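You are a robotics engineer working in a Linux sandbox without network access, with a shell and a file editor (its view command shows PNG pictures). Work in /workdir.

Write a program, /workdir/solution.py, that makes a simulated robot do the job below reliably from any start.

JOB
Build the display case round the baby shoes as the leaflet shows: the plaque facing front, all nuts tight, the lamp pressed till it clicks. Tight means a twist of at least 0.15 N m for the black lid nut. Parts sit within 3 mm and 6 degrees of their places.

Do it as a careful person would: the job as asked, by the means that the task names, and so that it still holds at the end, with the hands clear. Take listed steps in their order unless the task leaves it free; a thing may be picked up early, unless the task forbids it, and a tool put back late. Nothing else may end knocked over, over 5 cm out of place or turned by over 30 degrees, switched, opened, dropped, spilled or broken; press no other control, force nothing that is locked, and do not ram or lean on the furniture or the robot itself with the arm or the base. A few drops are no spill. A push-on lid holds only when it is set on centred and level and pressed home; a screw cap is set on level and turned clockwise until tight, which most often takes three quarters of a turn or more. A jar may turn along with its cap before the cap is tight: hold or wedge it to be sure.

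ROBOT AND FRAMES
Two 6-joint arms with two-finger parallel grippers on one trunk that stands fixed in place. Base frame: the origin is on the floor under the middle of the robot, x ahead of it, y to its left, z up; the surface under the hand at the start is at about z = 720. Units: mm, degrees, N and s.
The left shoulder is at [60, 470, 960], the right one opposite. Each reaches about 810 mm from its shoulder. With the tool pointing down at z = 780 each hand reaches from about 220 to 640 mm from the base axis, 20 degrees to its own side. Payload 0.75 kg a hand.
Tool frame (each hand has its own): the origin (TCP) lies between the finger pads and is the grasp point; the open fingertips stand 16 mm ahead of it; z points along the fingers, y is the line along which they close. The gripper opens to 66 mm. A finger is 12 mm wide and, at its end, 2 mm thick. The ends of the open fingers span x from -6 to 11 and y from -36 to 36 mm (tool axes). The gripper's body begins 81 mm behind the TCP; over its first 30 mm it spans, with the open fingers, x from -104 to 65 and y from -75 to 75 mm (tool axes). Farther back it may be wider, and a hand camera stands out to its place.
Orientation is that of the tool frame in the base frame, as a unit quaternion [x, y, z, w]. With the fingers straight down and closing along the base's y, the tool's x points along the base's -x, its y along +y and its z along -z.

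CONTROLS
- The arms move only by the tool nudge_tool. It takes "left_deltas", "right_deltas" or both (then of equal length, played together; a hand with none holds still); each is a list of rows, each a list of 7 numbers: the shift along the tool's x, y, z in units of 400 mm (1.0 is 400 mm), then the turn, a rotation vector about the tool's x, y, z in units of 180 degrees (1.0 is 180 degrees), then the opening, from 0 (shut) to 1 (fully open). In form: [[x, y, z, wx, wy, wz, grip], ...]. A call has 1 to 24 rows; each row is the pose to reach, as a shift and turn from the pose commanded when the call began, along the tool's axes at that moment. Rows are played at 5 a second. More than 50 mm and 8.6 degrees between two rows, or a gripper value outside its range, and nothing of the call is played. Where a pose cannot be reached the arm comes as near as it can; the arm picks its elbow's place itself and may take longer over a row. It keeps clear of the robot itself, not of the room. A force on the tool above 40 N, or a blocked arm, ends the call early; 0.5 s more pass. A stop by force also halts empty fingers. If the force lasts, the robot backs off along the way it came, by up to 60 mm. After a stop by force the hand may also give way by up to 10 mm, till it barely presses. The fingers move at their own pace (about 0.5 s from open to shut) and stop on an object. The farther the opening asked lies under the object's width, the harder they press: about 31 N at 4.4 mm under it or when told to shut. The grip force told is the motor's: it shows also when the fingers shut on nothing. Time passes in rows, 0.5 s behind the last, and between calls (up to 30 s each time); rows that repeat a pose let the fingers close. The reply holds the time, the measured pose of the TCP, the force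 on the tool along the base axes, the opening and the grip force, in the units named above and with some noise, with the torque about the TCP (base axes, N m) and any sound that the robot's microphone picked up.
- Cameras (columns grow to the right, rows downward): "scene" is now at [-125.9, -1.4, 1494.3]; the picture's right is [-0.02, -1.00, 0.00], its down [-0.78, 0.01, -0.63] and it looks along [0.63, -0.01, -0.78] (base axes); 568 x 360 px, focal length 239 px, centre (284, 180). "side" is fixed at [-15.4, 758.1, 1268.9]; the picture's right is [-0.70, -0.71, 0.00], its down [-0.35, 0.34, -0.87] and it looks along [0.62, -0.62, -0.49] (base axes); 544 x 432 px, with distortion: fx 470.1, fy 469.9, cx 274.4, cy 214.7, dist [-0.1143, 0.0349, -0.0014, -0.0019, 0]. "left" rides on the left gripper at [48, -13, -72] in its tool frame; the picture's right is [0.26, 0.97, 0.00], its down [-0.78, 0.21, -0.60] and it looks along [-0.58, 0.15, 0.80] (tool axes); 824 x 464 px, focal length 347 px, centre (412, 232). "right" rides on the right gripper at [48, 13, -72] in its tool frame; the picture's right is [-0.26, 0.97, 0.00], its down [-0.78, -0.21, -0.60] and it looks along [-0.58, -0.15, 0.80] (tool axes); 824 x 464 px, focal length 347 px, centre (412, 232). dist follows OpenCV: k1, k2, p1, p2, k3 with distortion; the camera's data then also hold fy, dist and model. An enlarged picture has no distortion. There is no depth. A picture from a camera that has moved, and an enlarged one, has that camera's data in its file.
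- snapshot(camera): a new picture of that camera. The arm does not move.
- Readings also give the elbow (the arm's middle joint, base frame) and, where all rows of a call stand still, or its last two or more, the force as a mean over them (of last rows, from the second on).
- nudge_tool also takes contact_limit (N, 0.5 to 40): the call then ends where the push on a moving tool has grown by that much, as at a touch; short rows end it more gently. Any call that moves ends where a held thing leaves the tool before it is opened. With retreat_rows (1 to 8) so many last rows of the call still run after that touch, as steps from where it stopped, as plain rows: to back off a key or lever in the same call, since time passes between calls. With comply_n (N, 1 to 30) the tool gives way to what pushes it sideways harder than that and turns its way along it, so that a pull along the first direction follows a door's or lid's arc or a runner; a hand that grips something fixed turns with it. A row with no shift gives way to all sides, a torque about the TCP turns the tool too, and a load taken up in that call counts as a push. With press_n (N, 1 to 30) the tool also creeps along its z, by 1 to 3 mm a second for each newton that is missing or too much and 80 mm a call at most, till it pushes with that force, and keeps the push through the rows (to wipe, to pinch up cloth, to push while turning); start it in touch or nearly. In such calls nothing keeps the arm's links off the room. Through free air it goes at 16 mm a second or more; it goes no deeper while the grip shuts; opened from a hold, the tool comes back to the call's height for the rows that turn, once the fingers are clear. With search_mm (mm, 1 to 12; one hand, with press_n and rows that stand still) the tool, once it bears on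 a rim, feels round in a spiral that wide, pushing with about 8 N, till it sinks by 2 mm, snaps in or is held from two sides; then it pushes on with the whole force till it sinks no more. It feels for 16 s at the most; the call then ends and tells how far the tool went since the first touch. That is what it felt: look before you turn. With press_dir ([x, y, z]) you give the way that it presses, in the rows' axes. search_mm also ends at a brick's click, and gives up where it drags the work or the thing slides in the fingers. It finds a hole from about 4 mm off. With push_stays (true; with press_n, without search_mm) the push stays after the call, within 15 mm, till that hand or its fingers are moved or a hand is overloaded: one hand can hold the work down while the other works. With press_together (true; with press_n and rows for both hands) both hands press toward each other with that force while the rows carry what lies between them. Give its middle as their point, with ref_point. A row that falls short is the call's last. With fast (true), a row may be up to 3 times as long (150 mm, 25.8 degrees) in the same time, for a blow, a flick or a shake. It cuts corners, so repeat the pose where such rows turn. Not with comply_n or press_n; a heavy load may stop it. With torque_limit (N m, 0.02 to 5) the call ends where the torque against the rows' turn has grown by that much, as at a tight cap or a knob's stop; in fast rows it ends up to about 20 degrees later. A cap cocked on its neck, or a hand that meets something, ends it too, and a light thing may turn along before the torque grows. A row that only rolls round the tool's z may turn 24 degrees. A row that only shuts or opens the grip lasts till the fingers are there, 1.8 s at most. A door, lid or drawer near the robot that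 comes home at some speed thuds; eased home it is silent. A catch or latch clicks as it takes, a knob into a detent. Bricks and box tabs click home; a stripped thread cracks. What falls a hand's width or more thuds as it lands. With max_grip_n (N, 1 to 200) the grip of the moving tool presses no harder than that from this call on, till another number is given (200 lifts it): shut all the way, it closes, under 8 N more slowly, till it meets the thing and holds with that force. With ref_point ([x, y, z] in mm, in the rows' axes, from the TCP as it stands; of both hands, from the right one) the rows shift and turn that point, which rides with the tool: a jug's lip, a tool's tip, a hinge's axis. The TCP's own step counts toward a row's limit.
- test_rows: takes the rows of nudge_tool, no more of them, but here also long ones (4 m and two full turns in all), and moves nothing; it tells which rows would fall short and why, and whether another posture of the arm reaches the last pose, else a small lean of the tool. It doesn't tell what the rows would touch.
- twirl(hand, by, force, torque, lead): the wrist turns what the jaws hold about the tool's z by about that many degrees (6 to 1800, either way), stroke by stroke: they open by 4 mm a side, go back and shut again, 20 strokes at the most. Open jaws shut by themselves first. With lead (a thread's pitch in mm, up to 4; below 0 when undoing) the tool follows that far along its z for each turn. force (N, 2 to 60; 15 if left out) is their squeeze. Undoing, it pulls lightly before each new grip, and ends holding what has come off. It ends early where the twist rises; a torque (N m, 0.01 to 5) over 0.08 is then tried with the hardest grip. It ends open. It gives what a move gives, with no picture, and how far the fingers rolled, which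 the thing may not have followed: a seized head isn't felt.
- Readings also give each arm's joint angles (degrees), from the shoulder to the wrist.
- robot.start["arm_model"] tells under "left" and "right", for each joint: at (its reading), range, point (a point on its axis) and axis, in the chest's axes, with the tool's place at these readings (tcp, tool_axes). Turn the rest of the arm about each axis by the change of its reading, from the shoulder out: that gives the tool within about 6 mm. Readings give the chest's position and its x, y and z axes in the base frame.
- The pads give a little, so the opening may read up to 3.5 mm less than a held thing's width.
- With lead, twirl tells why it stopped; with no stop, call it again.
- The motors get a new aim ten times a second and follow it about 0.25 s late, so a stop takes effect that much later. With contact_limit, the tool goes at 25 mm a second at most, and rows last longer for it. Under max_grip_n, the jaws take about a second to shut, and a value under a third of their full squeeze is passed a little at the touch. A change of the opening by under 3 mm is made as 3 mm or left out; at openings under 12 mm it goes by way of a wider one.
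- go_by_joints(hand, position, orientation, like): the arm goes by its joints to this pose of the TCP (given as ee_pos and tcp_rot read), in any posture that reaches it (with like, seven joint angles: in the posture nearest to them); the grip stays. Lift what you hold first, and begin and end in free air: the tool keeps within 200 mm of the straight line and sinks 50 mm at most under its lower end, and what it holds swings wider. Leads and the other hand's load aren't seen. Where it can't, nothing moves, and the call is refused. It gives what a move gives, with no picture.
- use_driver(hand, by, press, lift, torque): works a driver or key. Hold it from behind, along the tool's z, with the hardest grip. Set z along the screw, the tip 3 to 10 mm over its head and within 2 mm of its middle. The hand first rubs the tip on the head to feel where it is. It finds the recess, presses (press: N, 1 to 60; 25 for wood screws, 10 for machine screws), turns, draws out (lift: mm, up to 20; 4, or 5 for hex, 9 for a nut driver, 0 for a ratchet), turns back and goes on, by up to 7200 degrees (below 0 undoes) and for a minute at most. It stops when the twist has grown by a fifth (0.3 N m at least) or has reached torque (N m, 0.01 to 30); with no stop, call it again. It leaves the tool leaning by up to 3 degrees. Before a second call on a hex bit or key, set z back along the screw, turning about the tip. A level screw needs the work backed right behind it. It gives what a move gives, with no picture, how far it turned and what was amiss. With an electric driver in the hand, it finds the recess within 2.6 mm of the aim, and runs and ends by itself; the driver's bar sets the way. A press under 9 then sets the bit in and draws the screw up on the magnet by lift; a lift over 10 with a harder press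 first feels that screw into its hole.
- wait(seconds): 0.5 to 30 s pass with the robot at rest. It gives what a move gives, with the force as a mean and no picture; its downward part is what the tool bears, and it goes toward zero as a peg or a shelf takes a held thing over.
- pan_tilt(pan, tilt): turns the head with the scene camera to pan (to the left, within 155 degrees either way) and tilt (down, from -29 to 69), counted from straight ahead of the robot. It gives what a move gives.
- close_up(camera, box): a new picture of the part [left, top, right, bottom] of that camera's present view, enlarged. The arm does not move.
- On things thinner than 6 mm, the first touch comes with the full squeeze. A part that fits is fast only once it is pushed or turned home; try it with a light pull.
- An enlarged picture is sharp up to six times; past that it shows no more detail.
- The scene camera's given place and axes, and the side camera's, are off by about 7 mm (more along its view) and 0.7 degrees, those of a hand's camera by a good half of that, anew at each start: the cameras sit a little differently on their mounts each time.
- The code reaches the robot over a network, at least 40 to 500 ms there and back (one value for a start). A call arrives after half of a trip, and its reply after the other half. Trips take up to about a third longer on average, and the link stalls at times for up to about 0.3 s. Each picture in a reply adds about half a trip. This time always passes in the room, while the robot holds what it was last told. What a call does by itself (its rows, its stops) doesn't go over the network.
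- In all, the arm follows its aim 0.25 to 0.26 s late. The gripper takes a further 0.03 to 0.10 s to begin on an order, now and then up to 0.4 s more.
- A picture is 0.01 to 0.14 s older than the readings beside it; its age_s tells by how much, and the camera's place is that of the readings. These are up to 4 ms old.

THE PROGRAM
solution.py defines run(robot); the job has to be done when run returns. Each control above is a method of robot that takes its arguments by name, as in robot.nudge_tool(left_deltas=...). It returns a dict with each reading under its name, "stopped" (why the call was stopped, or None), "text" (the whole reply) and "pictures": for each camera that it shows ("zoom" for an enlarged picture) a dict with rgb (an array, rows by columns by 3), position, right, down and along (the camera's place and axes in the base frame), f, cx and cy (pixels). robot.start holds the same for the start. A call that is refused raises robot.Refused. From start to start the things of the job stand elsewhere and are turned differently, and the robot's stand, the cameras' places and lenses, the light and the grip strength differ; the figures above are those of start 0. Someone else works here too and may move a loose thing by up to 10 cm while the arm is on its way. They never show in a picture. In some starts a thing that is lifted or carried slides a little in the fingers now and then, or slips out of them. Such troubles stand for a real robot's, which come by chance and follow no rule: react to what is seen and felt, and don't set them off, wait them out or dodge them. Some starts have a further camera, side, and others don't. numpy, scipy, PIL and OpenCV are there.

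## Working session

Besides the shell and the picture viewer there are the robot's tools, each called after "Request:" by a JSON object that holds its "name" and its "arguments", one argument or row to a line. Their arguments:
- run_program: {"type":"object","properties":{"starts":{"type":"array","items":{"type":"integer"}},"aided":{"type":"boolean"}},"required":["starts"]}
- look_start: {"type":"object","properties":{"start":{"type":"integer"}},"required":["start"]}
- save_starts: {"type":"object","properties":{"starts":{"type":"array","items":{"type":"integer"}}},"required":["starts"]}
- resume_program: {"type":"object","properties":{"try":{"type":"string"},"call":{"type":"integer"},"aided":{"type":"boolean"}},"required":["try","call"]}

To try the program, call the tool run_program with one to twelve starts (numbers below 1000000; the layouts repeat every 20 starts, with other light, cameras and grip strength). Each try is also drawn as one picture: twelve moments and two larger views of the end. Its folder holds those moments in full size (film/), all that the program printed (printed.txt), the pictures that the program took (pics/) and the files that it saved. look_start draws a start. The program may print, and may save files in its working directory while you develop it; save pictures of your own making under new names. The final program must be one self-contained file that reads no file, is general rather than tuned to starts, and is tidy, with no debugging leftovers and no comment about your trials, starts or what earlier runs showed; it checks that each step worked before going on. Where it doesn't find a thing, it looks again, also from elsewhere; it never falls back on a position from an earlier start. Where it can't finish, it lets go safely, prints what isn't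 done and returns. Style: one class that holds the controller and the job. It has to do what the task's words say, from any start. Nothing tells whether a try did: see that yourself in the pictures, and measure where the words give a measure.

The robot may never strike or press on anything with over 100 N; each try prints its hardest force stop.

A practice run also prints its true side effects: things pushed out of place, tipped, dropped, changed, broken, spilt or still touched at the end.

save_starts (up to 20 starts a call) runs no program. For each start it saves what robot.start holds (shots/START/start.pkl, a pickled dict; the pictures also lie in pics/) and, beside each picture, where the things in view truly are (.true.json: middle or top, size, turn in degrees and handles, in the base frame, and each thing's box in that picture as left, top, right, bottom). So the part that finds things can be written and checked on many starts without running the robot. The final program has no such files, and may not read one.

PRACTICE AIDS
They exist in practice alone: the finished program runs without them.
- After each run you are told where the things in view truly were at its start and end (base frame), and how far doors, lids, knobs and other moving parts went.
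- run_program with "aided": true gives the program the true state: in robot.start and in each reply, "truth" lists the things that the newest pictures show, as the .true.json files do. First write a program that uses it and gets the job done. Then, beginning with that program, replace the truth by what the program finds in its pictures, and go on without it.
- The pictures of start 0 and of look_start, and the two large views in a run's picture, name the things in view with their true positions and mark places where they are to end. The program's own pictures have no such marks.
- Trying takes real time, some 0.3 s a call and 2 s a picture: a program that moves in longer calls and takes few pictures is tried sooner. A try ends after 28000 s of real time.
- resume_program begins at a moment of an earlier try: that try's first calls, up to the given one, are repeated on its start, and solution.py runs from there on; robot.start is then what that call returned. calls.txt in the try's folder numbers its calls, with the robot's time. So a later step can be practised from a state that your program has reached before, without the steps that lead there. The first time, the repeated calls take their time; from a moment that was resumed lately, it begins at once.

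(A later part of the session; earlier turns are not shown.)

```bash
cd /workdir && cat src/f_filter.py src/g_motion.py
```

```text
# ---------------------------------------------------------------- the robot at work

class DisplayCase:
    """The controller and the job."""

    def __init__(self, robot):
        self.robot = robot
        self.nodes, self.doubt = [], np.zeros((0, 0))
        self.things, self.stands = [], []
        self.base = self.mat = self.head = None
        self.arms = [self.new_arm('left', 1), self.new_arm('right', -1)]
        self.steps = leaflet_steps()

    def new_arm(self, name, side):
        arm = Record(name=name, side=side, shoulder=np.array([60.0, 470.0 * side, 960.0]), seats=[], joints=None, held=None,
                     command=None, in_step=False, parked_next=False, opening=OPEN, trim=np.zeros((2, 6)), parked=False, calibrated=False)
        for link, errors in zip([frame(arm.shoulder)] + LINKS[1:], SEAT_ERRORS):
            arm.seats.append(self.admit(node(arm.seats[-1] if arm.seats else None, link), errors))
        arm.tool = self.admit(node(arm.seats[-1], shift()), POSTURE_ERROR)
        arm.grip = self.admit(node(arm.tool, frame(PAD)), np.zeros(6))
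        self.take_readings(arm, self.robot.start)
        mount = inverse(forward(arm.shoulder, arm.joints)) @ as_view(self.robot.start['pictures'][name]).pose
        arm.camera = self.admit(node(arm.tool, mount, name=name), [3, 3, 4, 0.4, 0.4, 0.4])
        return arm

    # ------------------------------------------------------------ the filter

    def admit(self, item, errors):
        """Takes a node into the filter, or starts it anew, with these standard errors."""
        if item.slot is None:
            item.slot = slice(len(self.doubt), len(self.doubt) + 6)
            self.nodes.append(item)
            self.doubt = np.pad(self.doubt, (0, 6))
        self.doubt[item.slot] = self.doubt[:, item.slot] = 0
        self.loosen(item, errors)
        return item

    def loosen(self, item, errors):
        self.doubt[item.slot, item.slot] += np.diag(np.square(errors))

    def slopes(self, camera, thing):
        """How the thing's pose, as the camera sees it, follows the errors of all nodes."""
        slopes, to_thing = np.zeros((6, len(self.doubt))), inverse(where(thing))
        for sign, end in ((1, thing), (-1, camera)):
            for item, pose in chain(end):
                if item.slot is not None:
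                    slopes[:, item.slot] += sign * carried_over(to_thing @ pose)
        return slopes

    def sight(self, view, thing, model=None):
        """Fits a thing to a picture, starting from what the filter expects."""
        sort, to_camera = thing.kind, inverse(where(view.camera))
        model = sort.model if model is None else model
        start, slopes = to_camera @ where(thing), self.slopes(view.camera, thing)
        roughness, ray = 0.35 / np.ptp(model[:, :3], axis=0).max(), inverse(start)[:3, 3]
        prior = slopes @ self.doubt @ slopes.T + np.diag([0.15] * 3 + [roughness / DEG] * 3) ** 2
        prior[:3, :3] += np.outer(ray, ray) * roughness ** 2
        solids = np.vstack([self.obstacles(thing, opaque=True)]
                           + [self.arm_solids(arm, arm.camera is not view.camera) for arm in self.arms if thing.parent is not arm.tool])
        fit = fit_edges(view, model, start, prior, apply(to_camera, solids), sort.faint)
        fit.slopes, fit.prior, fit.good = slopes, prior, fit.match > sort.good and fit.support > 8
        return fit

    def gain(self, fit):
        return self.doubt @ fit.slopes.T @ np.linalg.inv(fit.prior)

    def believe(self, fit):
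        gain = self.gain(fit)
        change = gain @ fit.step
        self.doubt += np.diag((0.03 * change) ** 2) - gain @ (fit.prior - fit.doubt) @ gain.T
        self.doubt = (self.doubt + self.doubt.T) / 2
        for item in self.nodes:
            item.pose = nudged(item.pose, change[item.slot])

    def observe(self, view, thing, loose=None, errors=None, model=None):
        """Corrects the filter by a thing in a picture; tells whether it was there.

        The node loose may have shifted by about errors, which is believed only where it fits the picture clearly better.
        """
        fit = self.sight(view, thing, model)
        if loose is not None and fit.match < 0.8:
            before = self.doubt.copy()
            self.loosen(loose, errors)
            other = self.sight(view, thing, model)
            if other.good and other.support > 1.15 * fit.support + 3:
                fit = other
            else:
                self.doubt = before
        if fit.good:
            self.believe(fit)
        return fit.good

    # ------------------------------------------------------------ what stands in the room

    def obstacles(self, without=None, opaque=False):
        """The solids of all things but one; with opaque only those that can hide something."""
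        solids = [NOTHING]
        for thing in self.things:
            if thing is not without and not (opaque and (thing.kind.clear or thing is self.mat)):
                solids.append(apply(where(thing), thing.kind.solids))
        if not opaque:
            solids += self.stands + [TABLE_TOP, apply(where(self.base), LEAFLET)]
        return np.vstack(solids)

    def arm_solids(self, arm, whole):
        solids = apply(where(arm.tool), hand_solids(arm.gap, -arm.side))
        forearm = apply(where(arm.seats[2]), block((70, 70, FOREARM + 60), low=-30))
        return np.vstack([solids, forearm]) if whole else solids[:4]

    def snapshot(self, camera, box=None):
        reply = self.robot.snapshot(camera=camera.name) if box is None else self.robot.close_up(camera=camera.name, box=box)
        view = as_view(reply['pictures'][camera.name if box is None else 'zoom'])
        view.camera = camera
        return view

    def overview(self):
        """A fine picture of the whole table from the head, with the arms out of the way."""
        for arm in self.arms:
            self.park(arm)
        if self.head is None:
            self.robot.pan_tilt(pan=0, tilt=52)
        whole = self.snapshot(self.head or node(None, shift(), name='scene'))
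        if self.head is None:
            whole.camera.pose, whole.camera.view = whole.pose, whole
            self.head = self.admit(whole.camera, [7, 7, 10, 0.7, 0.7, 0.7])
        size = np.array(whole.image.shape[1::-1], float)
        tile = size * whole.f / 1000
        corners = np.clip(pixels_of(whole, [[215, 640, TABLE], [215, -640, TABLE], [720, 0, TABLE + 90]]), 1, size - 1)
        low, high = corners.min(0), corners.max(0)
        starts = [np.linspace(low[k], high[k] - tile[k], int(np.ceil((high[k] - low[k]) / tile[k]))) for k in (0, 1)]
        view = mosaic(whole, [self.snapshot(self.head, np.r_[corner, corner + tile].tolist()) for corner in itertools.product(*starts)])
        view.camera = self.head
        return view

    def close_up(self, *things):
        """The head's enlarged picture of these things."""
        head = self.head.view
        head.pose = where(self.head)
        pixels = pixels_of(head, np.vstack([apply(where(thing), thing.kind.solids) for thing in things]).reshape(-1, 3))
        size = np.array(head.image.shape[1::-1], float)
        tile = size * np.clip(np.max((np.ptp(pixels, axis=0) + 6) / size), 1 / 6, 1)
        corner = np.clip((pixels.min(0) + pixels.max(0) - tile) / 2, 0, size - tile)
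        return self.snapshot(self.head, np.r_[corner, corner + tile].tolist())

    def stances(self, sort, pose, eye):
        """How a thing may truly stand that looks from the eye as if it stood upright on the mat at this pose."""
        half = sort.solids[..., 2].max() / 2
        middle, mat = pose[:3, 3] + half * Z, where(self.mat)

        def at_height(height, turn):
            return frame(eye + (middle - eye) * (height - eye[2]) / (middle[2] - eye[2]), turn[:3, :3]) @ shift(z=-half)

        spot = apply(inverse(mat), middle)[:2]
        margins = MAT_SIZE / 2 - np.abs(spot)
        levels = [level for level, possible in ((MAT_HEIGHT, margins.min() > -8), (0, margins.min() < -4)) if possible]
        poses = [at_height(TABLE + level + sort.raised + half, pose @ spin(Z, turn))
                 for level in levels for turn in (range(0, 180, 12) if sort is LID else [0])]
        stances = [(pose, [5, 5, 0.4, 0.3, 0.3, 4]) for pose in poses]
        if sort.tumbles and -sort.width - 6 < margins.min() < 10:
            rim_axis = np.cross(Z, mat[:3, margins.argmin()]) * np.sign(spot[margins.argmin()])
            for lean, upright in itertools.product((20, 38), (pose, mat)):
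                height = TABLE + sort.width / 2 * np.sin(lean * DEG) + half * np.cos(lean * DEG)
                stances.append((at_height(height, spin(rim_axis, lean) @ upright), [4, 4, 2, 7, 7, 7]))
        return stances

    def find(self, view, things, area):
        """Looks for loose things of one kind in a picture; returns those it did not find."""
        sort, missing = things[0].kind, list(things)
        model = sort.model if sort.stand is None else np.vstack([sort.model, sort.stand])
        mark = sort.mark if sort is LID else sort.stand if sort.clear else model
        period = {'lid': 0, 'plaque': 180}.get(sort.name, sort.period)
        stride = min(15.0, 2.4 * sort.grain / np.ptp(mark[:, :2], axis=0).max() / DEG)
        square, every = np.arange(0, max(period, 1), 90), np.arange(0, max(period, 1), stride)
        view.pose, height = where(view.camera), TABLE + MAT_HEIGHT + sort.raised
        self.things = [other for other in self.things if not any(other is thing for thing in things)]
        for thing in things:
            thing.parent = None
        for yaws in [every] if len(every) < 8 else [square, every]:
            options, trial = [], missing[0]
            for pose in likely_poses(view, mark, sort.grain, area, height, yaws + yaw_of(where(self.base)),
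                                     2 * len(missing) + (4 if sort.width > 30 else 10), self.standing()):
                for trial.pose, errors in self.stances(sort, pose, view.pose[:3, 3]):
                    if self.has_room(trial):
                        fit = self.sight(view, self.admit(trial, errors), model)
                        options.append((fit.match, nudged(trial.pose, self.gain(fit)[trial.slot] @ fit.step), errors))
            for match, pose, errors in sorted(options, key=lambda option: -option[0]):
                facing_away = sort is PLAQUE and (inverse(pose) @ view.pose)[1, 3] > 0
                missing[0].pose = pose @ spin(Z, 180 * facing_away)
                fit = self.sight(view, self.admit(missing[0], errors), model) if match > 0.55 and self.has_room(missing[0]) else None
                if fit is not None and fit.match > 0.55:
                    self.believe(fit)
                    self.things.append(missing.pop(0))
                    if not missing:
                        return []
        return missing

    def standing(self):
        solids = [apply(where(thing), thing.kind.solids) for thing in self.things if thing is not self.mat]
        return np.vstack(solids + [apply(where(self.base), LEAFLET)])

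    def has_room(self, thing):
        """Whether a thing could stand there beside those that are known."""
        return clearance(apply(where(thing), thing.kind.solids), self.standing()) > 0

    def survey(self):
        """Finds the base, the mat and all parts."""
        view = self.overview()
        self.base, fits = node(None, shift(), kind=BASE), []
        for pose in likely_poses(view, BASE.model, BASE.grain, [(250, -350), (700, 350)], TABLE + MAT_HEIGHT + BASE_HEIGHT,
                                 np.arange(0, 360, 6), 3):
            self.base.pose = pose
            fits.append((self.sight(view, self.admit(self.base, [8, 8, 0.1, 0.03, 0.03, 4])), pose))
        fit, self.base.pose = max(fits, key=lambda entry: entry[0].match)
        if not fit.good:
            raise RuntimeError('the base is not in sight')
        self.believe(fit)
        self.things.append(self.base)
        self.mat = self.admit(node(None, where(self.base) @ shift(33.5, 0, -BASE_HEIGHT), kind=MAT), [6, 6, 0.1, 0.03, 0.03, 1])
        self.observe(view, self.mat)
        self.things.append(self.mat)
        corners = apply(where(self.mat), MAT.solids[0])[:, :2]
        self.area = [np.maximum(corners.min(0) - [45, 110], [195, -680]), corners.max(0) + [40, 110]]
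        self.lost = []
        for sort, count in KIT:
            self.lost += self.find(view, [node(None, shift(), kind=sort) for _ in range(count)], self.area)
        self.stands = [apply(where(thing), thing.kind.stand_solids) for thing in self.things]

    # ------------------------------------------------------------ moving an arm

    def take_readings(self, arm, reply):
        read = frame(reply[arm.name + '_ee_pos'], Rotation.from_quat(reply[arm.name + '_tcp_rot']).as_matrix())
        joints = backward(arm.shoulder, read)
        if arm.joints is not None:
            kept = np.exp(-np.linalg.norm(joints - arm.joints) / 40)
            arm.tool.pose = nudged(shift(), kept * step_between(shift(), arm.tool.pose))
            self.doubt[arm.tool.slot] *= kept
            self.doubt[:, arm.tool.slot] *= kept
            self.loosen(arm.tool, POSTURE_ERROR * np.sqrt(1 - kept ** 2))
        arm.joints, arm.gap, arm.reply = joints, reply[arm.name + '_finger_gap'], reply
        for seat, axis, angle in zip(arm.seats, JOINT_AXES, joints):
            seat.turn = spin(axis, angle)

    def joints_for(self, arm, pose):
        """The joint readings at which the tool truly has this pose."""
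        joints = backward(arm.shoulder, pose)
        for _ in range(3):
            true = np.eye(4)
            for seat, axis, angle in zip(arm.seats, JOINT_AXES, joints):
                true = true @ seat.pose @ spin(axis, angle)
            joints = backward(arm.shoulder, forward(arm.shoulder, joints) @ inverse(true @ arm.seats[6].pose @ arm.tool.pose) @ pose)
        return joints

    def aim_for(self, arm, joints, sense, push=0.0):
        """The pose to command so that the joints, coming in this sense, rest at these angles and the tool pushes down (N)."""
        trim = (arm.trim[0] * (1 - sense) + arm.trim[1] * (1 + sense)) / 2
        aim = joints - sag(joints) + sense * FRICTION_BAND - trim
        if push:
            tip = apply(where(arm.tool), PAD)
            levers = [np.cross(pose[:3, :3] @ axis, tip - pose[:3, 3])[2] for (_, pose), axis in zip(chain(arm.tool), JOINT_AXES)]
            aim -= push * np.array(levers) / 1000 / STIFFNESS
        return forward(arm.shoulder, aim)

    def send(self, arm, aims, **options):
        """Plays commanded poses as rows."""
        rows = [(step_between(arm.command, aim) / [400, 400, 400, 180, 180, 180]).tolist() + [arm.opening / OPEN] for aim in aims]
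        reply = self.robot.nudge_tool(**{arm.name + '_deltas': rows}, **options)
        self.take_readings(arm, reply)
        arm.command, arm.parked = aims[-1], False
        if reply['stopped']:
            arm.command, arm.in_step = self.aim_for(arm, arm.joints, np.zeros(6)), False
        return reply

    def follow(self, arm, poses, learn=True, **options):
        """Takes the tool through true poses, one for each row; in free air it learns from how far it ends off the last."""
        aims, joints = [arm.command], arm.joints
        for pose in poses:
            joints, before = self.joints_for(arm, pose), joints
            sense = np.clip((joints - before) / 0.04, -1, 1)
            last, step = aims[-1], step_between(aims[-1], self.aim_for(arm, joints, sense))
            pieces = int(max(np.linalg.norm(step[:3]) / 49, np.linalg.norm(step[3:]) / 8.4)) + 1
            aims += [nudged(last, step * (k + 1) / pieces) for k in range(pieces)]
        for first in range(1, len(aims), 20):
            reply = self.send(arm, aims[first:first + 20], **options)
            if reply['stopped']:
                return reply
        if learn and arm.in_step:
            arm.trim += 0.6 * np.clip(arm.joints - joints, -1.5, 1.5) * np.array([3 - sense, 3 + sense]) / 4
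        return reply

    def line(self, start, end, pace):
        """Poses along a straight line, slower towards its end."""
        step = step_between(start, end)
        count = int(max(np.linalg.norm(step[:3]) / pace, np.linalg.norm(step[3:]) / 7)) + 2
        shares = np.minimum(np.arange(1, count + 1) / (count - 0.7), 1)
        return [nudged(start, step * share) for share in shares]

    def move(self, arm, *goals, pace=30.0, **options):
        poses = [where(arm.tool)]
        for goal in goals:
            poses += self.line(poses[-1], goal, pace)
        return self.follow(arm, poses[1:], **options)

    def miss(self, arm, goal):
        return step_between(goal, where(arm.tool))

    def jump(self, arm, pose):
        """Goes by the joints, after which the commanded pose is known again."""
        aim = self.aim_for(arm, self.joints_for(arm, pose), np.zeros(6))
        self.take_readings(arm, self.robot.go_by_joints(hand=arm.name, position=aim[:3, 3].tolist(),
                                                        orientation=Rotation.from_matrix(aim[:3, :3]).as_quat().tolist()))
        arm.command, arm.in_step = aim, True

    def set_opening(self, arm, opening, **options):
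        arm.opening = float(np.clip(opening, 0, OPEN))
        return self.send(arm, [arm.command] * 2, **options)

    def load_solids(self, arm):
        """The gripper and what it holds, in the tool's frame."""
        load = NOTHING if arm.held is None else apply(arm.grip.pose @ arm.held.pose, arm.held.kind.solids)
        return np.vstack([hand_solids(max(arm.gap, arm.opening), -arm.side), load])

    def within_reach(self, arm, pose):
        """The pose, drawn towards the shoulder as far as it has to be."""
        wrist = wrist_of(pose) - where(arm.seats[0])[:3, 3]
        share = np.sqrt(max(REACH ** 2 - wrist[2] ** 2, 0)) / np.linalg.norm(wrist[:2])
        return shift(*(wrist[:2] * min(share - 1, 0))) @ pose

    def swing(self, arm, start, end):
        """Poses along a straight line, on which the tool turns the way that its joints allow."""
        first, last = backward(arm.shoulder, start), backward(arm.shoulder, end)
        turn = last - first
        angle = max(np.linalg.norm(step_between(start, end)[3:]), abs(turn[5] - turn[0]))
        count = int(max(np.linalg.norm(end[:3, 3] - start[:3, 3]) / 36, angle / 7.5)) + 1
        return [self.within_reach(arm, frame(start[:3, 3] + (end[:3, 3] - start[:3, 3]) * share,
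                                             forward(arm.shoulder, first + turn * share)[:3, :3]))
                for share in np.arange(1, count + 1) / count]

    def travel(self, arm, goal):
        """Goes to a pose in free air, over the things on the table where they are in the way."""
        for other in self.arms:
            if other is not arm and not arm.parked_next and other.held is None:
                self.park(other)
        solids, obstacles = self.load_solids(arm), self.obstacles(arm.held)
        start, goal = where(arm.tool), self.within_reach(arm, goal)
        room = min(18, *(clearance(apply(pose, solids), obstacles, 25) - 1 for pose in (start, goal)))
        for rise in range(0, 220, 20):
            level = min(start[2, 3], goal[2, 3]) + rise
            ends = [self.within_reach(arm, shift(z=max(level - pose[2, 3], 0)) @ pose) for pose in (start, goal)]
            across = self.swing(arm, *ends)
            if all(clearance(apply(pose, solids), obstacles, 25) > room for pose in across):
                break
        poses = self.line(start, ends[0], 30) if ends[0][2, 3] > start[2, 3] + 1 else []
        if not arm.in_step:
            if poses:
                self.follow(arm, poses)
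            self.jump(arm, ends[0])
            poses = []
        arm.trim *= 0.7
        reply = self.follow(arm, poses + across + self.line(ends[1], goal, 30))
        if reply['stopped']:
            raise RuntimeError(f'the {arm.name} arm was stopped on its way: {reply["stopped"]}')

    def park(self, arm):
        pose = shift(300, 520 * arm.side, 1020) @ DOWN
        if not arm.parked:
            if self.base is None:
                self.jump(arm, pose)
            else:
                arm.parked_next = True
                self.travel(arm, pose)
            arm.parked, arm.parked_next = True, False
```

```bash
cd /workdir && cat src/h_plan.py src/i_skills.py
```

```text
    # ------------------------------------------------------------ choosing hand and grasp

    def strain(self, arm, poses):
        """What speaks against these tool poses: infinite out of the arm's range, and growing near its end."""
        shoulder = where(arm.seats[0])[:3, 3]
        flat = poses.reshape(-1, 4, 4)
        joints, stretch = backward(shoulder, flat), np.linalg.norm(wrist_of(flat) - shoulder, axis=1)
        spare = np.minimum(joints - JOINT_RANGES[:, 0], JOINT_RANGES[:, 1] - joints).min(1)
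        cost = np.clip((stretch - REACH + 30) / 30, 0, None) ** 2 * 0.6 + np.clip(1 - spare / 12, 0, None) + np.abs(joints[:, 5]) / 600
        return np.where((stretch < REACH) & (spare > 0), cost, np.inf).reshape(poses.shape[:-2])

    def crowding(self, arm, poses, opening, obstacles, own=NOTHING):
        """What speaks against the gripper at these poses; own is a thing that only the fingers may come near."""
        hand, fingers, body = hand_solids(opening, -arm.side), np.inf, np.inf
        for pose in poses:
            solids = apply(pose, hand)
            fingers = min(fingers, clearance(solids[:4], obstacles))
            body = min(body, clearance(solids[4:], np.vstack([obstacles, own])))
            if fingers < 0.8 or body < 4:
                return np.inf
        return max(0, 1 - fingers / 7) * 1.5 + (1 - body / 15)

    def taking(self, arm, thing):
        """The hand's ways to take a thing where it stands: the strain of each grasp, and a function for its crowding."""
        sort, obstacles, at = thing.kind, self.obstacles(thing), where(thing)
        grasps, costs = grasps_of(sort)
        picks, own = at @ grasps, apply(at, sort.solids)

        @functools.cache
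        def crowding(index):
            poses = [picks[index], picks[index] @ shift(z=-35)]
            return min((self.crowding(arm, poses, opening, obstacles, own) + cost, opening)
                       for opening, cost in ((min(sort.width + 20, OPEN), 0), (sort.width + 11, 0.7)))

        return costs / 2 + np.maximum(self.strain(arm, picks), self.strain(arm, shift(z=25) @ picks)), crowding

    def setting(self, arm, thing, spot):
        """The same for setting it down at a place, for each grasp and seat."""
        grasps, costs = grasps_of(thing.kind)
        sets, obstacles = (where(self.base) @ spot.seats) @ grasps[:, None], self.obstacles(thing)

        def crowding(index, seat):
            return self.crowding(arm, [sets[index, seat], sets[index, seat] @ shift(z=-30)], thing.kind.width + 6, obstacles)

        return costs[:, None] / 2 + np.maximum(self.strain(arm, sets), self.strain(arm, shift(z=spot.depth + 12) @ sets)), crowding

    def direct_plan(self, arm, thing, spot, limit):
        """The best way for one hand to bring a thing to a place, if it costs less than limit."""
        (take, at_take), (put, at_put), best = self.taking(arm, thing), self.setting(arm, thing, spot), None
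        total = take[:, None] + put
        for index, seat in zip(*np.unravel_index(np.argsort(total, axis=None)[:600], total.shape)):
            if total[index, seat] >= limit:
                break
            cost = total[index, seat] + at_take(index)[0]
            cost += at_put(index, seat) if cost < limit else 0
            if cost < limit:
                limit, best = cost, Record(cost=cost, thing=thing, arm=arm, grasp=grasps_of(thing.kind)[0][index],
                                           opening=at_take(index)[1], spot=spot, seat=spot.seats[seat], passing=None)
        return best

    def passing_plan(self, giver, taker, thing, spot, limit):
        """The best way to take a thing with one hand and pass it to the other."""
        (take, at_take), (put, at_put) = self.taking(giver, thing), self.setting(taker, thing, spot)
        grasps, width = grasps_of(thing.kind)[0], thing.kind.width
        if min(take) + put.min() + 2 >= limit:
            return None
        take = np.array([cost + at_take(index)[0] if cost < limit else np.inf for index, cost in enumerate(take)])
        for index, seat in np.argwhere(put < limit):
            put[index, seat] += at_put(index, seat)
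        bodies = grasps[:, :3, 3] - 110 * grasps[:, :3, 2]
        total = np.where(np.linalg.norm(bodies[:, None] - bodies, axis=2) > 125, take[:, None] + put.min(1) + 2, np.inf)
        middle = frame(-np.mean(thing.kind.holds, 0))
        meetings = np.array([shift(x, y, 905) @ spin(Z, yaw) @ spin(Y, pitch) @ middle for x in (330, 380) for y in (-70, 0, 70)
                             for yaw in (-110, -90, -70, 70, 90, 110) for pitch in (-20, 0, 20)])
        for first, second in zip(*np.unravel_index(np.argsort(total, axis=None)[:1500], total.shape)):
            if total[first, second] >= limit:
                break
            giving, taking = ([apply(grasps[index] @ shift(z=-back), hand_solids(min(width + 20, OPEN), -arm.side)) for back in (0, 40)]
                              for index, arm in ((first, giver), (second, taker)))
            if clearance(giving[0], np.vstack(taking)) > 12 and clearance(giving[1], taking[0]) > 12:
                strain = sum(self.strain(arm, meetings @ grasps[index] @ shift(z=-back))
                             for index, arm in ((first, giver), (second, taker)) for back in (0, 60))
                strain += np.abs(meetings[:, 2, 0])
                if np.isfinite(strain.min()):
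                    passing = Record(arm=taker, grasp=grasps[second], meeting=meetings[strain.argmin()])
                    return Record(cost=total[first, second], thing=thing, arm=giver, grasp=grasps[first], opening=at_take(first)[1],
                                  spot=spot, seat=spot.seats[put[second].argmin()], passing=passing)
        return None

    def relay_plan(self, giver, taker, thing, spot, limit):
        """The best way to set a thing down on the mat where the other hand can fetch it."""
        if self.taking(giver, thing)[0].min() + self.setting(taker, thing, spot)[0].min() + 2.5 >= limit:
            return None
        obstacles, to_base, best = self.obstacles(thing), inverse(where(self.base)), None
        room = block((thing.kind.width + 50, thing.kind.width + 50, 10), low=3)
        spots = [where(self.mat) @ shift(x, y) for x in range(-120, 121, 24) for y in range(-384, 385, 24)]
        spots.sort(key=lambda pose: max(np.linalg.norm(pose[:2, 3] - arm.shoulder[:2]) for arm in self.arms))
        spots = itertools.islice((pose for pose in spots if clearance(apply(pose, room), obstacles) > 0), 0, 5, 2)
        home = thing.pose
        for pose, yaw in itertools.product(spots, range(0, thing.kind.period or 1, 30)):
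            thing.pose = pose @ spin(Z, yaw)
            onward = self.direct_plan(taker, thing, spot, limit - 2.5)
            thing.pose = home
            if onward is not None:
                stop = place(thing.kind, *apply(to_base, pose[:3, 3]), yaw)
                first = self.direct_plan(giver, thing, stop, limit - 2.5 - onward.cost)
                if first is not None:
                    first.cost += 2.5 + onward.cost
                    limit, best = first.cost, first
        return best

    def plan(self, things, spot):
        """The best way to get one of these things to a place, or None."""
        best = None
        for planner, hands in ((self.direct_plan, 1), (self.relay_plan if spot.kind.tumbles else self.passing_plan, 2)):
            for thing, arms in itertools.product(things, itertools.permutations(self.arms, hands)):
                best = planner(*arms, thing, spot, 25.0 if best is None else best.cost) or best
        return best

    # ------------------------------------------------------------ skills

    def calibrate(self, arm):
        """Measures the camera against the fingers, and the arm against the base."""
        if arm.calibrated:
            return
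        fingers = node(arm.tool, shift(), kind=kind('fingers', finger_edges(OPEN), [NOTHING], 360))
        toward = unit(np.r_[where(self.base)[:2, 3] - arm.shoulder[:2], 0])
        heading, seen = np.arctan2(toward[1], toward[0]) / DEG, 0
        for back, height, yaw, tilt, opening in ((170, 190, 0, 0, OPEN), (90, 150, 50, -5, 40), (20, 170, 150, -25, 24), (110, 150, -55, 10, OPEN)):
            yaw = heading + yaw * arm.side
            arm.opening = opening
            self.travel(arm, frame(where(self.base)[:3, 3] - back * toward + height * Z) @ spin(Z, yaw) @ spin(Y, -tilt) @ DOWN)
            view = self.snapshot(arm.camera)
            self.observe(view, fingers, model=finger_edges(arm.gap))
            seen += self.see_case(view, False)
        if seen < 2:
            raise RuntimeError(f'the {arm.name} hand does not see the base')
        arm.calibrated = True

    def placed(self):
        return [spot for step in self.steps for spot in step if spot.thing is not None]

    def see_case(self, view, loose):
        """Corrects the filter by the base and what stands on it; loose tells that the base may have been pushed."""
        filled = {tuple(spot.seats[0, :2, 3]) for spot in self.placed()}
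        model = np.vstack(BASE.body + [rows for middle, rows in BASE.hollows.items() if middle not in filled])
        seen = self.observe(view, self.base, self.base if loose else None, [4, 4, 0, 0, 0, 2], model)
        if view.camera is not self.head:
            seen += sum(self.observe(view, spot.thing) for spot in self.placed() if spot.kind is POST)
        return seen > 0

    def check(self, view, things):
        """Corrects the filter by a picture; tells for each thing whether it was there."""
        self.see_case(view, view.camera is self.head)
        holders = {id(arm.held): arm for arm in self.arms}
        return np.array([self.observe(view, thing, holders[id(thing)].grip, [3, 0.3, 3, 1, 6, 1]) if id(thing) in holders
                         else self.observe(view, thing, thing if thing.parent is None else None, [4, 4, 1, 2, 2, 6])
                         for thing in things], bool)

    def look(self, arm, *things):
        return self.check(self.snapshot(arm.camera), things)

    def study(self, arm, *things):
        """Looks at things on or over the base with the head and with a hand."""
        return self.check(self.close_up(self.base, *things), things) | self.look(arm, *things)

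    def settle(self, arm, goal, tolerance=1.0, tries=2):
        for _ in range(tries):
            if np.linalg.norm(self.miss(arm, goal)[:3]) > tolerance:
                self.follow(arm, [goal])

    def reach_for(self, arm, thing, grasp, opening, distances):
        """Brings the open fingers round a thing, looking at it from these distances on the way."""
        arm.opening = OPEN if thing.parent is None else opening
        self.travel(arm, where(thing) @ grasp @ shift(z=-distances[0]))
        for distance in distances[1:] + (None,):
            if not self.look(arm, thing)[0]:
                return False
            arm.opening = opening
            if distance is not None:
                self.move(arm, where(thing) @ grasp @ shift(z=-distance), pace=20)
        goal = where(thing) @ grasp
        self.move(arm, goal @ shift(z=-7), pace=14)
        self.move(arm, goal, pace=8)
        self.settle(arm, goal, 1.3, 1)
        return True

    def close_on(self, arm, thing, grasp):
        """Shuts the fingers; tells whether they hold the thing."""
        self.set_opening(arm, 0)
        in_hand = inverse(where(arm.tool)) @ where(thing)
        width = thing.kind.width
        if not max(width * 0.85 - 3.5, 0.8) < arm.gap < width * 1.45 + 2:
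            return False
        thing.parent, thing.pose = arm.grip, frame(-PAD) @ inverse(grasp)
        off = step_between(shift(), frame(-PAD) @ in_hand @ grasp @ frame(PAD))
        arm.grip.pose = nudged(frame(PAD), off * [1, 0, 1, 0, 1, 0])
        self.admit(thing, np.zeros(6))
        self.admit(arm.grip, [1.0, 0.4, 1.0, 1.0, 2.0, 1.0 if thing.kind.period else 0.1])
        arm.held = thing
        return True

    def holds(self, arm):
        return arm.gap > max(arm.held.kind.width * 0.7 - 3.5, 0.8)

    def in_hand(self, arm):
        """The tool's pose in the frame of the thing that it holds."""
        return inverse(arm.grip.pose @ arm.held.pose)

    def let_go(self, arm, parent, errors):
        thing, arm.held = arm.held, None
        thing.parent, thing.pose = parent, inverse(where(parent)) @ where(thing)
        self.admit(thing, errors)

    def pick(self, plan):
        arm, thing = plan.arm, plan.thing
        self.calibrate(arm)
        above = thing.kind.solids[..., 2].max() - plan.grasp[2, 3] + 28
        if not self.reach_for(arm, thing, plan.grasp, plan.opening, (above + 45, above)):
            raise RuntimeError(f'the {thing.kind.name} is not where it was')
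        if not self.close_on(arm, thing, plan.grasp):
            raise RuntimeError(f'the fingers missed the {thing.kind.name}')
        self.move(arm, self.within_reach(arm, shift(z=35) @ where(arm.tool)), pace=10)
        self.look(arm, thing)

    def pass_on(self, giver, passing):
        taker, thing = passing.arm, giver.held
        self.travel(giver, passing.meeting @ self.in_hand(giver))
        self.look(giver, thing)
        opening = min(thing.kind.width + 20, OPEN)
        if not self.reach_for(taker, thing, passing.grasp, opening, (60, 35)) or not self.close_on(taker, thing, passing.grasp):
            raise RuntimeError(f'the {thing.kind.name} was not passed on')
        giver.held = None
        self.set_opening(giver, opening)
        self.move(giver, self.within_reach(giver, where(giver.tool) @ shift(z=-60)), pace=20)
        self.park(giver)
        self.look(taker, thing)

    def carrying(self, arm, pose):
        """The tool's pose when the thing that it holds has this pose in the base's frame."""
        return where(self.base) @ pose @ self.in_hand(arm)

    def on_base(self, thing):
        return inverse(where(self.base)) @ where(thing)

    def offset(self, thing, seat):
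        """The step from a seat to where the thing is, in the base's axes."""
        upright = frame(seat[:3, 3])
        return step_between(upright, self.on_base(thing) @ inverse(seat) @ upright)

    def guided(self, spot, seat):
        """The seat, moved as far as the parts that form its opening lie off their own."""
        if not spot.guides:
            return seat
        level = seat[2, 3] + spot.depth
        meant = np.array([np.r_[guide.seats[0, :2, 3], level] for guide in spot.guides])
        found = np.array([apply(self.on_base(guide.thing), Z * (level - guide.seats[0, 2, 3])) for guide in spot.guides])
        turn = np.cross(unit(meant[0] - meant[-1]), unit(found[0] - found[-1]))[2]
        return shift(*(found - meant).mean(0)[:2]) @ seat @ frame(turn=Z * turn)

    def touched(self, arm):
        """Allows for what may have given way at a touch."""
        self.loosen(self.base, [0.3, 0.3, 0, 0, 0, 0.15])
        self.loosen(arm.grip, [0.15, 0, 0.15, 0.1, 0.6, 0.1])

    def feel_in(self, arm, up, down, feet, spread, pivot=(0, 0, 0), watch=False):
        """Lowers the held thing from the pose up to the pose down until its feet go in; tells whether they did.

        Each try is made where the opening most likely lies, given where the feet have met its rim so far. spread is the
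        doubt about the opening, as a shift along the thing's x and y and a turn about the pivot.
        """
        thing, feet = arm.held, np.array(feet, float)
        about = up @ frame(pivot)
        draws = np.random.default_rng(0).normal(size=(300, 3)) * spread * np.repeat([1, 2], 150)[:, None]
        guesses = [about @ shift(x, y) @ spin(Z, yaw) @ inverse(about) for x, y, yaw in np.vstack([np.zeros(3), draws])]
        openings = np.array([apply(guess @ down, feet)[:, :2] for guess in guesses])
        near = np.exp(-np.linalg.norm(openings[:, None] - openings, axis=3).max(2) ** 2 / thing.kind.play ** 2 / 2)
        odds, sunk = np.ones(len(guesses)), apply(down, feet)[:, 2].mean() + 2.6
        for attempt in range(20):
            aside = guesses[(near @ odds).argmax() if attempt else 0]
            self.follow(arm, [self.carrying(arm, shift(z=2.5) @ aside @ up)], learn=attempt == 0)
            self.follow(arm, [self.carrying(arm, aside @ up)])
            self.follow(arm, self.line(self.carrying(arm, aside @ up), self.carrying(arm, aside @ down), 3), learn=False)
            self.touched(arm)
            if watch or attempt % 4 == 3:
                self.study(arm, thing)
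            landed = apply(self.on_base(thing), feet)
            self.note('  hop', attempt, 'aim', (apply(aside @ down, feet) - apply(down, feet))[0, :2], 'landed', (landed - apply(down, feet)).ravel(), 'F', arm.reply[arm.name + '_force'])
            if landed[:, 2].mean() < sunk:
                return True
            odds *= 1 - 0.85 * np.exp(-(np.linalg.norm(openings - landed[:, :2], axis=2).max(1) / thing.kind.play) ** 4)
        return False

    def feel_in_level(self, arm, seat, mouth):
        feet = arm.held.kind.feet
        yaw = 0.5 / np.abs(feet).max() / DEG if len(feet) > 1 else 0
        return self.feel_in(arm, shift(z=mouth + 2) @ seat, shift(z=mouth - 4.5) @ seat, feet, [0.5, 0.5, yaw])

    def feel_in_by_ends(self, arm, seat, mouth):
        """Puts one corner of a pane into its groove, holds it in there and lowers the other."""
        half = arm.held.kind.solids[..., 0].max()

        def leaning(end, along, height, rise):
            return seat @ shift(end * half + end * along, 0, mouth + height) @ spin(Y, end * rise / (2 * half) / DEG) @ shift(-end * half)

        end = min((1, -1), key=lambda end: self.strain(arm, self.carrying(arm, leaning(end, 0, 4, 10))))
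        first, second = (end * half, 0, 0), (-end * half, 0, 0)
        return (self.feel_in(arm, leaning(end, -1.0, 2, 10), leaning(end, -1.0, -5, 10), [first], [0.3, 0.6, 0], watch=True)
                and self.feel_in(arm, leaning(end, 1.0, -6, 8.5), leaning(end, 1.0, -6, 0), [second], [0, 0, 0.35 / half / DEG], first, True))

    def lower(self, arm, seat, height):
        """Lowers the held thing in steps to this height over its seat; tells whether it came along."""
        thing, now = arm.held, self.offset(arm.held, seat)[2]
        for goal in np.linspace(now, height, int(np.ceil(max(now - height, 1) / 14)) + 1)[1:]:
            self.move(arm, self.carrying(arm, shift(z=goal) @ seat), pace=6, learn=False)
            self.touched(arm)
            self.note('  lower', goal, self.offset(thing, seat), 'F', arm.reply[arm.name + '_force'])
            if self.offset(thing, seat)[2] > max(goal, 0) + 3.5:
                return False
        return True

    def insert(self, arm, spot, seat):
        """Brings the held thing down into its seat."""
        thing, guides = arm.held, [guide.thing for guide in spot.guides]
        self.travel(arm, self.carrying(arm, shift(z=spot.depth + 30) @ seat))
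        self.study(arm, *guides, thing)
        self.move(arm, self.within_reach(arm, self.carrying(arm, shift(z=spot.depth + 10) @ seat)), pace=8)
        self.study(arm, *guides, thing)
        for mouth in spot.mouths:
            feel_in = self.feel_in_by_ends if len(guides) == 2 else self.feel_in_level
            if mouth < spot.depth:
                self.lower(arm, seat, mouth + 5)
                self.study(arm, thing)
            if not feel_in(arm, self.guided(spot, seat), mouth):
                raise RuntimeError(f'the {thing.kind.name} does not go in')
        if thing.kind is not NUT:
            self.lower(arm, seat, -2.5)
        self.study(arm, thing)
        self.note('seated', self.offset(thing, seat))

    def relax(self, arm):
        """Takes the push off the tool."""
        self.send(arm, [self.aim_for(arm, arm.joints, np.zeros(6))] * 2)

    def release(self, arm, seat):
        thing = arm.held
        self.relax(arm)
        self.let_go(arm, self.base, [1, 1, 1, 1, 1, 1.5])
        self.set_opening(arm, arm.gap + 9)
        above = thing.kind.solids[..., 2].max() - (inverse(where(thing)) @ where(arm.tool))[2, 3] + 36
        self.move(arm, self.within_reach(arm, where(arm.tool) @ shift(z=-above)), pace=14, learn=False)
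        self.set_opening(arm, max(arm.opening, 40))
        self.loosen(self.base, [0.5, 0.5, 0, 0, 0, 0.3])
        self.study(arm, thing)
        self.note('released', self.offset(thing, seat))

    # ------------------------------------------------------------ the job

    def fill(self, spot):
        while spot.thing is None:
            plan = self.plan([thing for thing in self.things if thing.kind is spot.kind and thing.parent is None], spot)
            if plan is None:
                raise RuntimeError(f'no way to bring a {spot.kind.name} to its place')
            arm = plan.arm
            if plan.passing is not None:
                self.calibrate(plan.passing.arm)
            self.pick(plan)
            if plan.passing is not None:
                self.pass_on(arm, plan.passing)
                arm = plan.passing.arm
            self.insert(arm, plan.spot, plan.seat)
            self.release(arm, plan.seat)
            if plan.spot is spot:
                spot.thing = plan.thing
            else:
                plan.thing.parent, plan.thing.pose = None, where(plan.thing)
```

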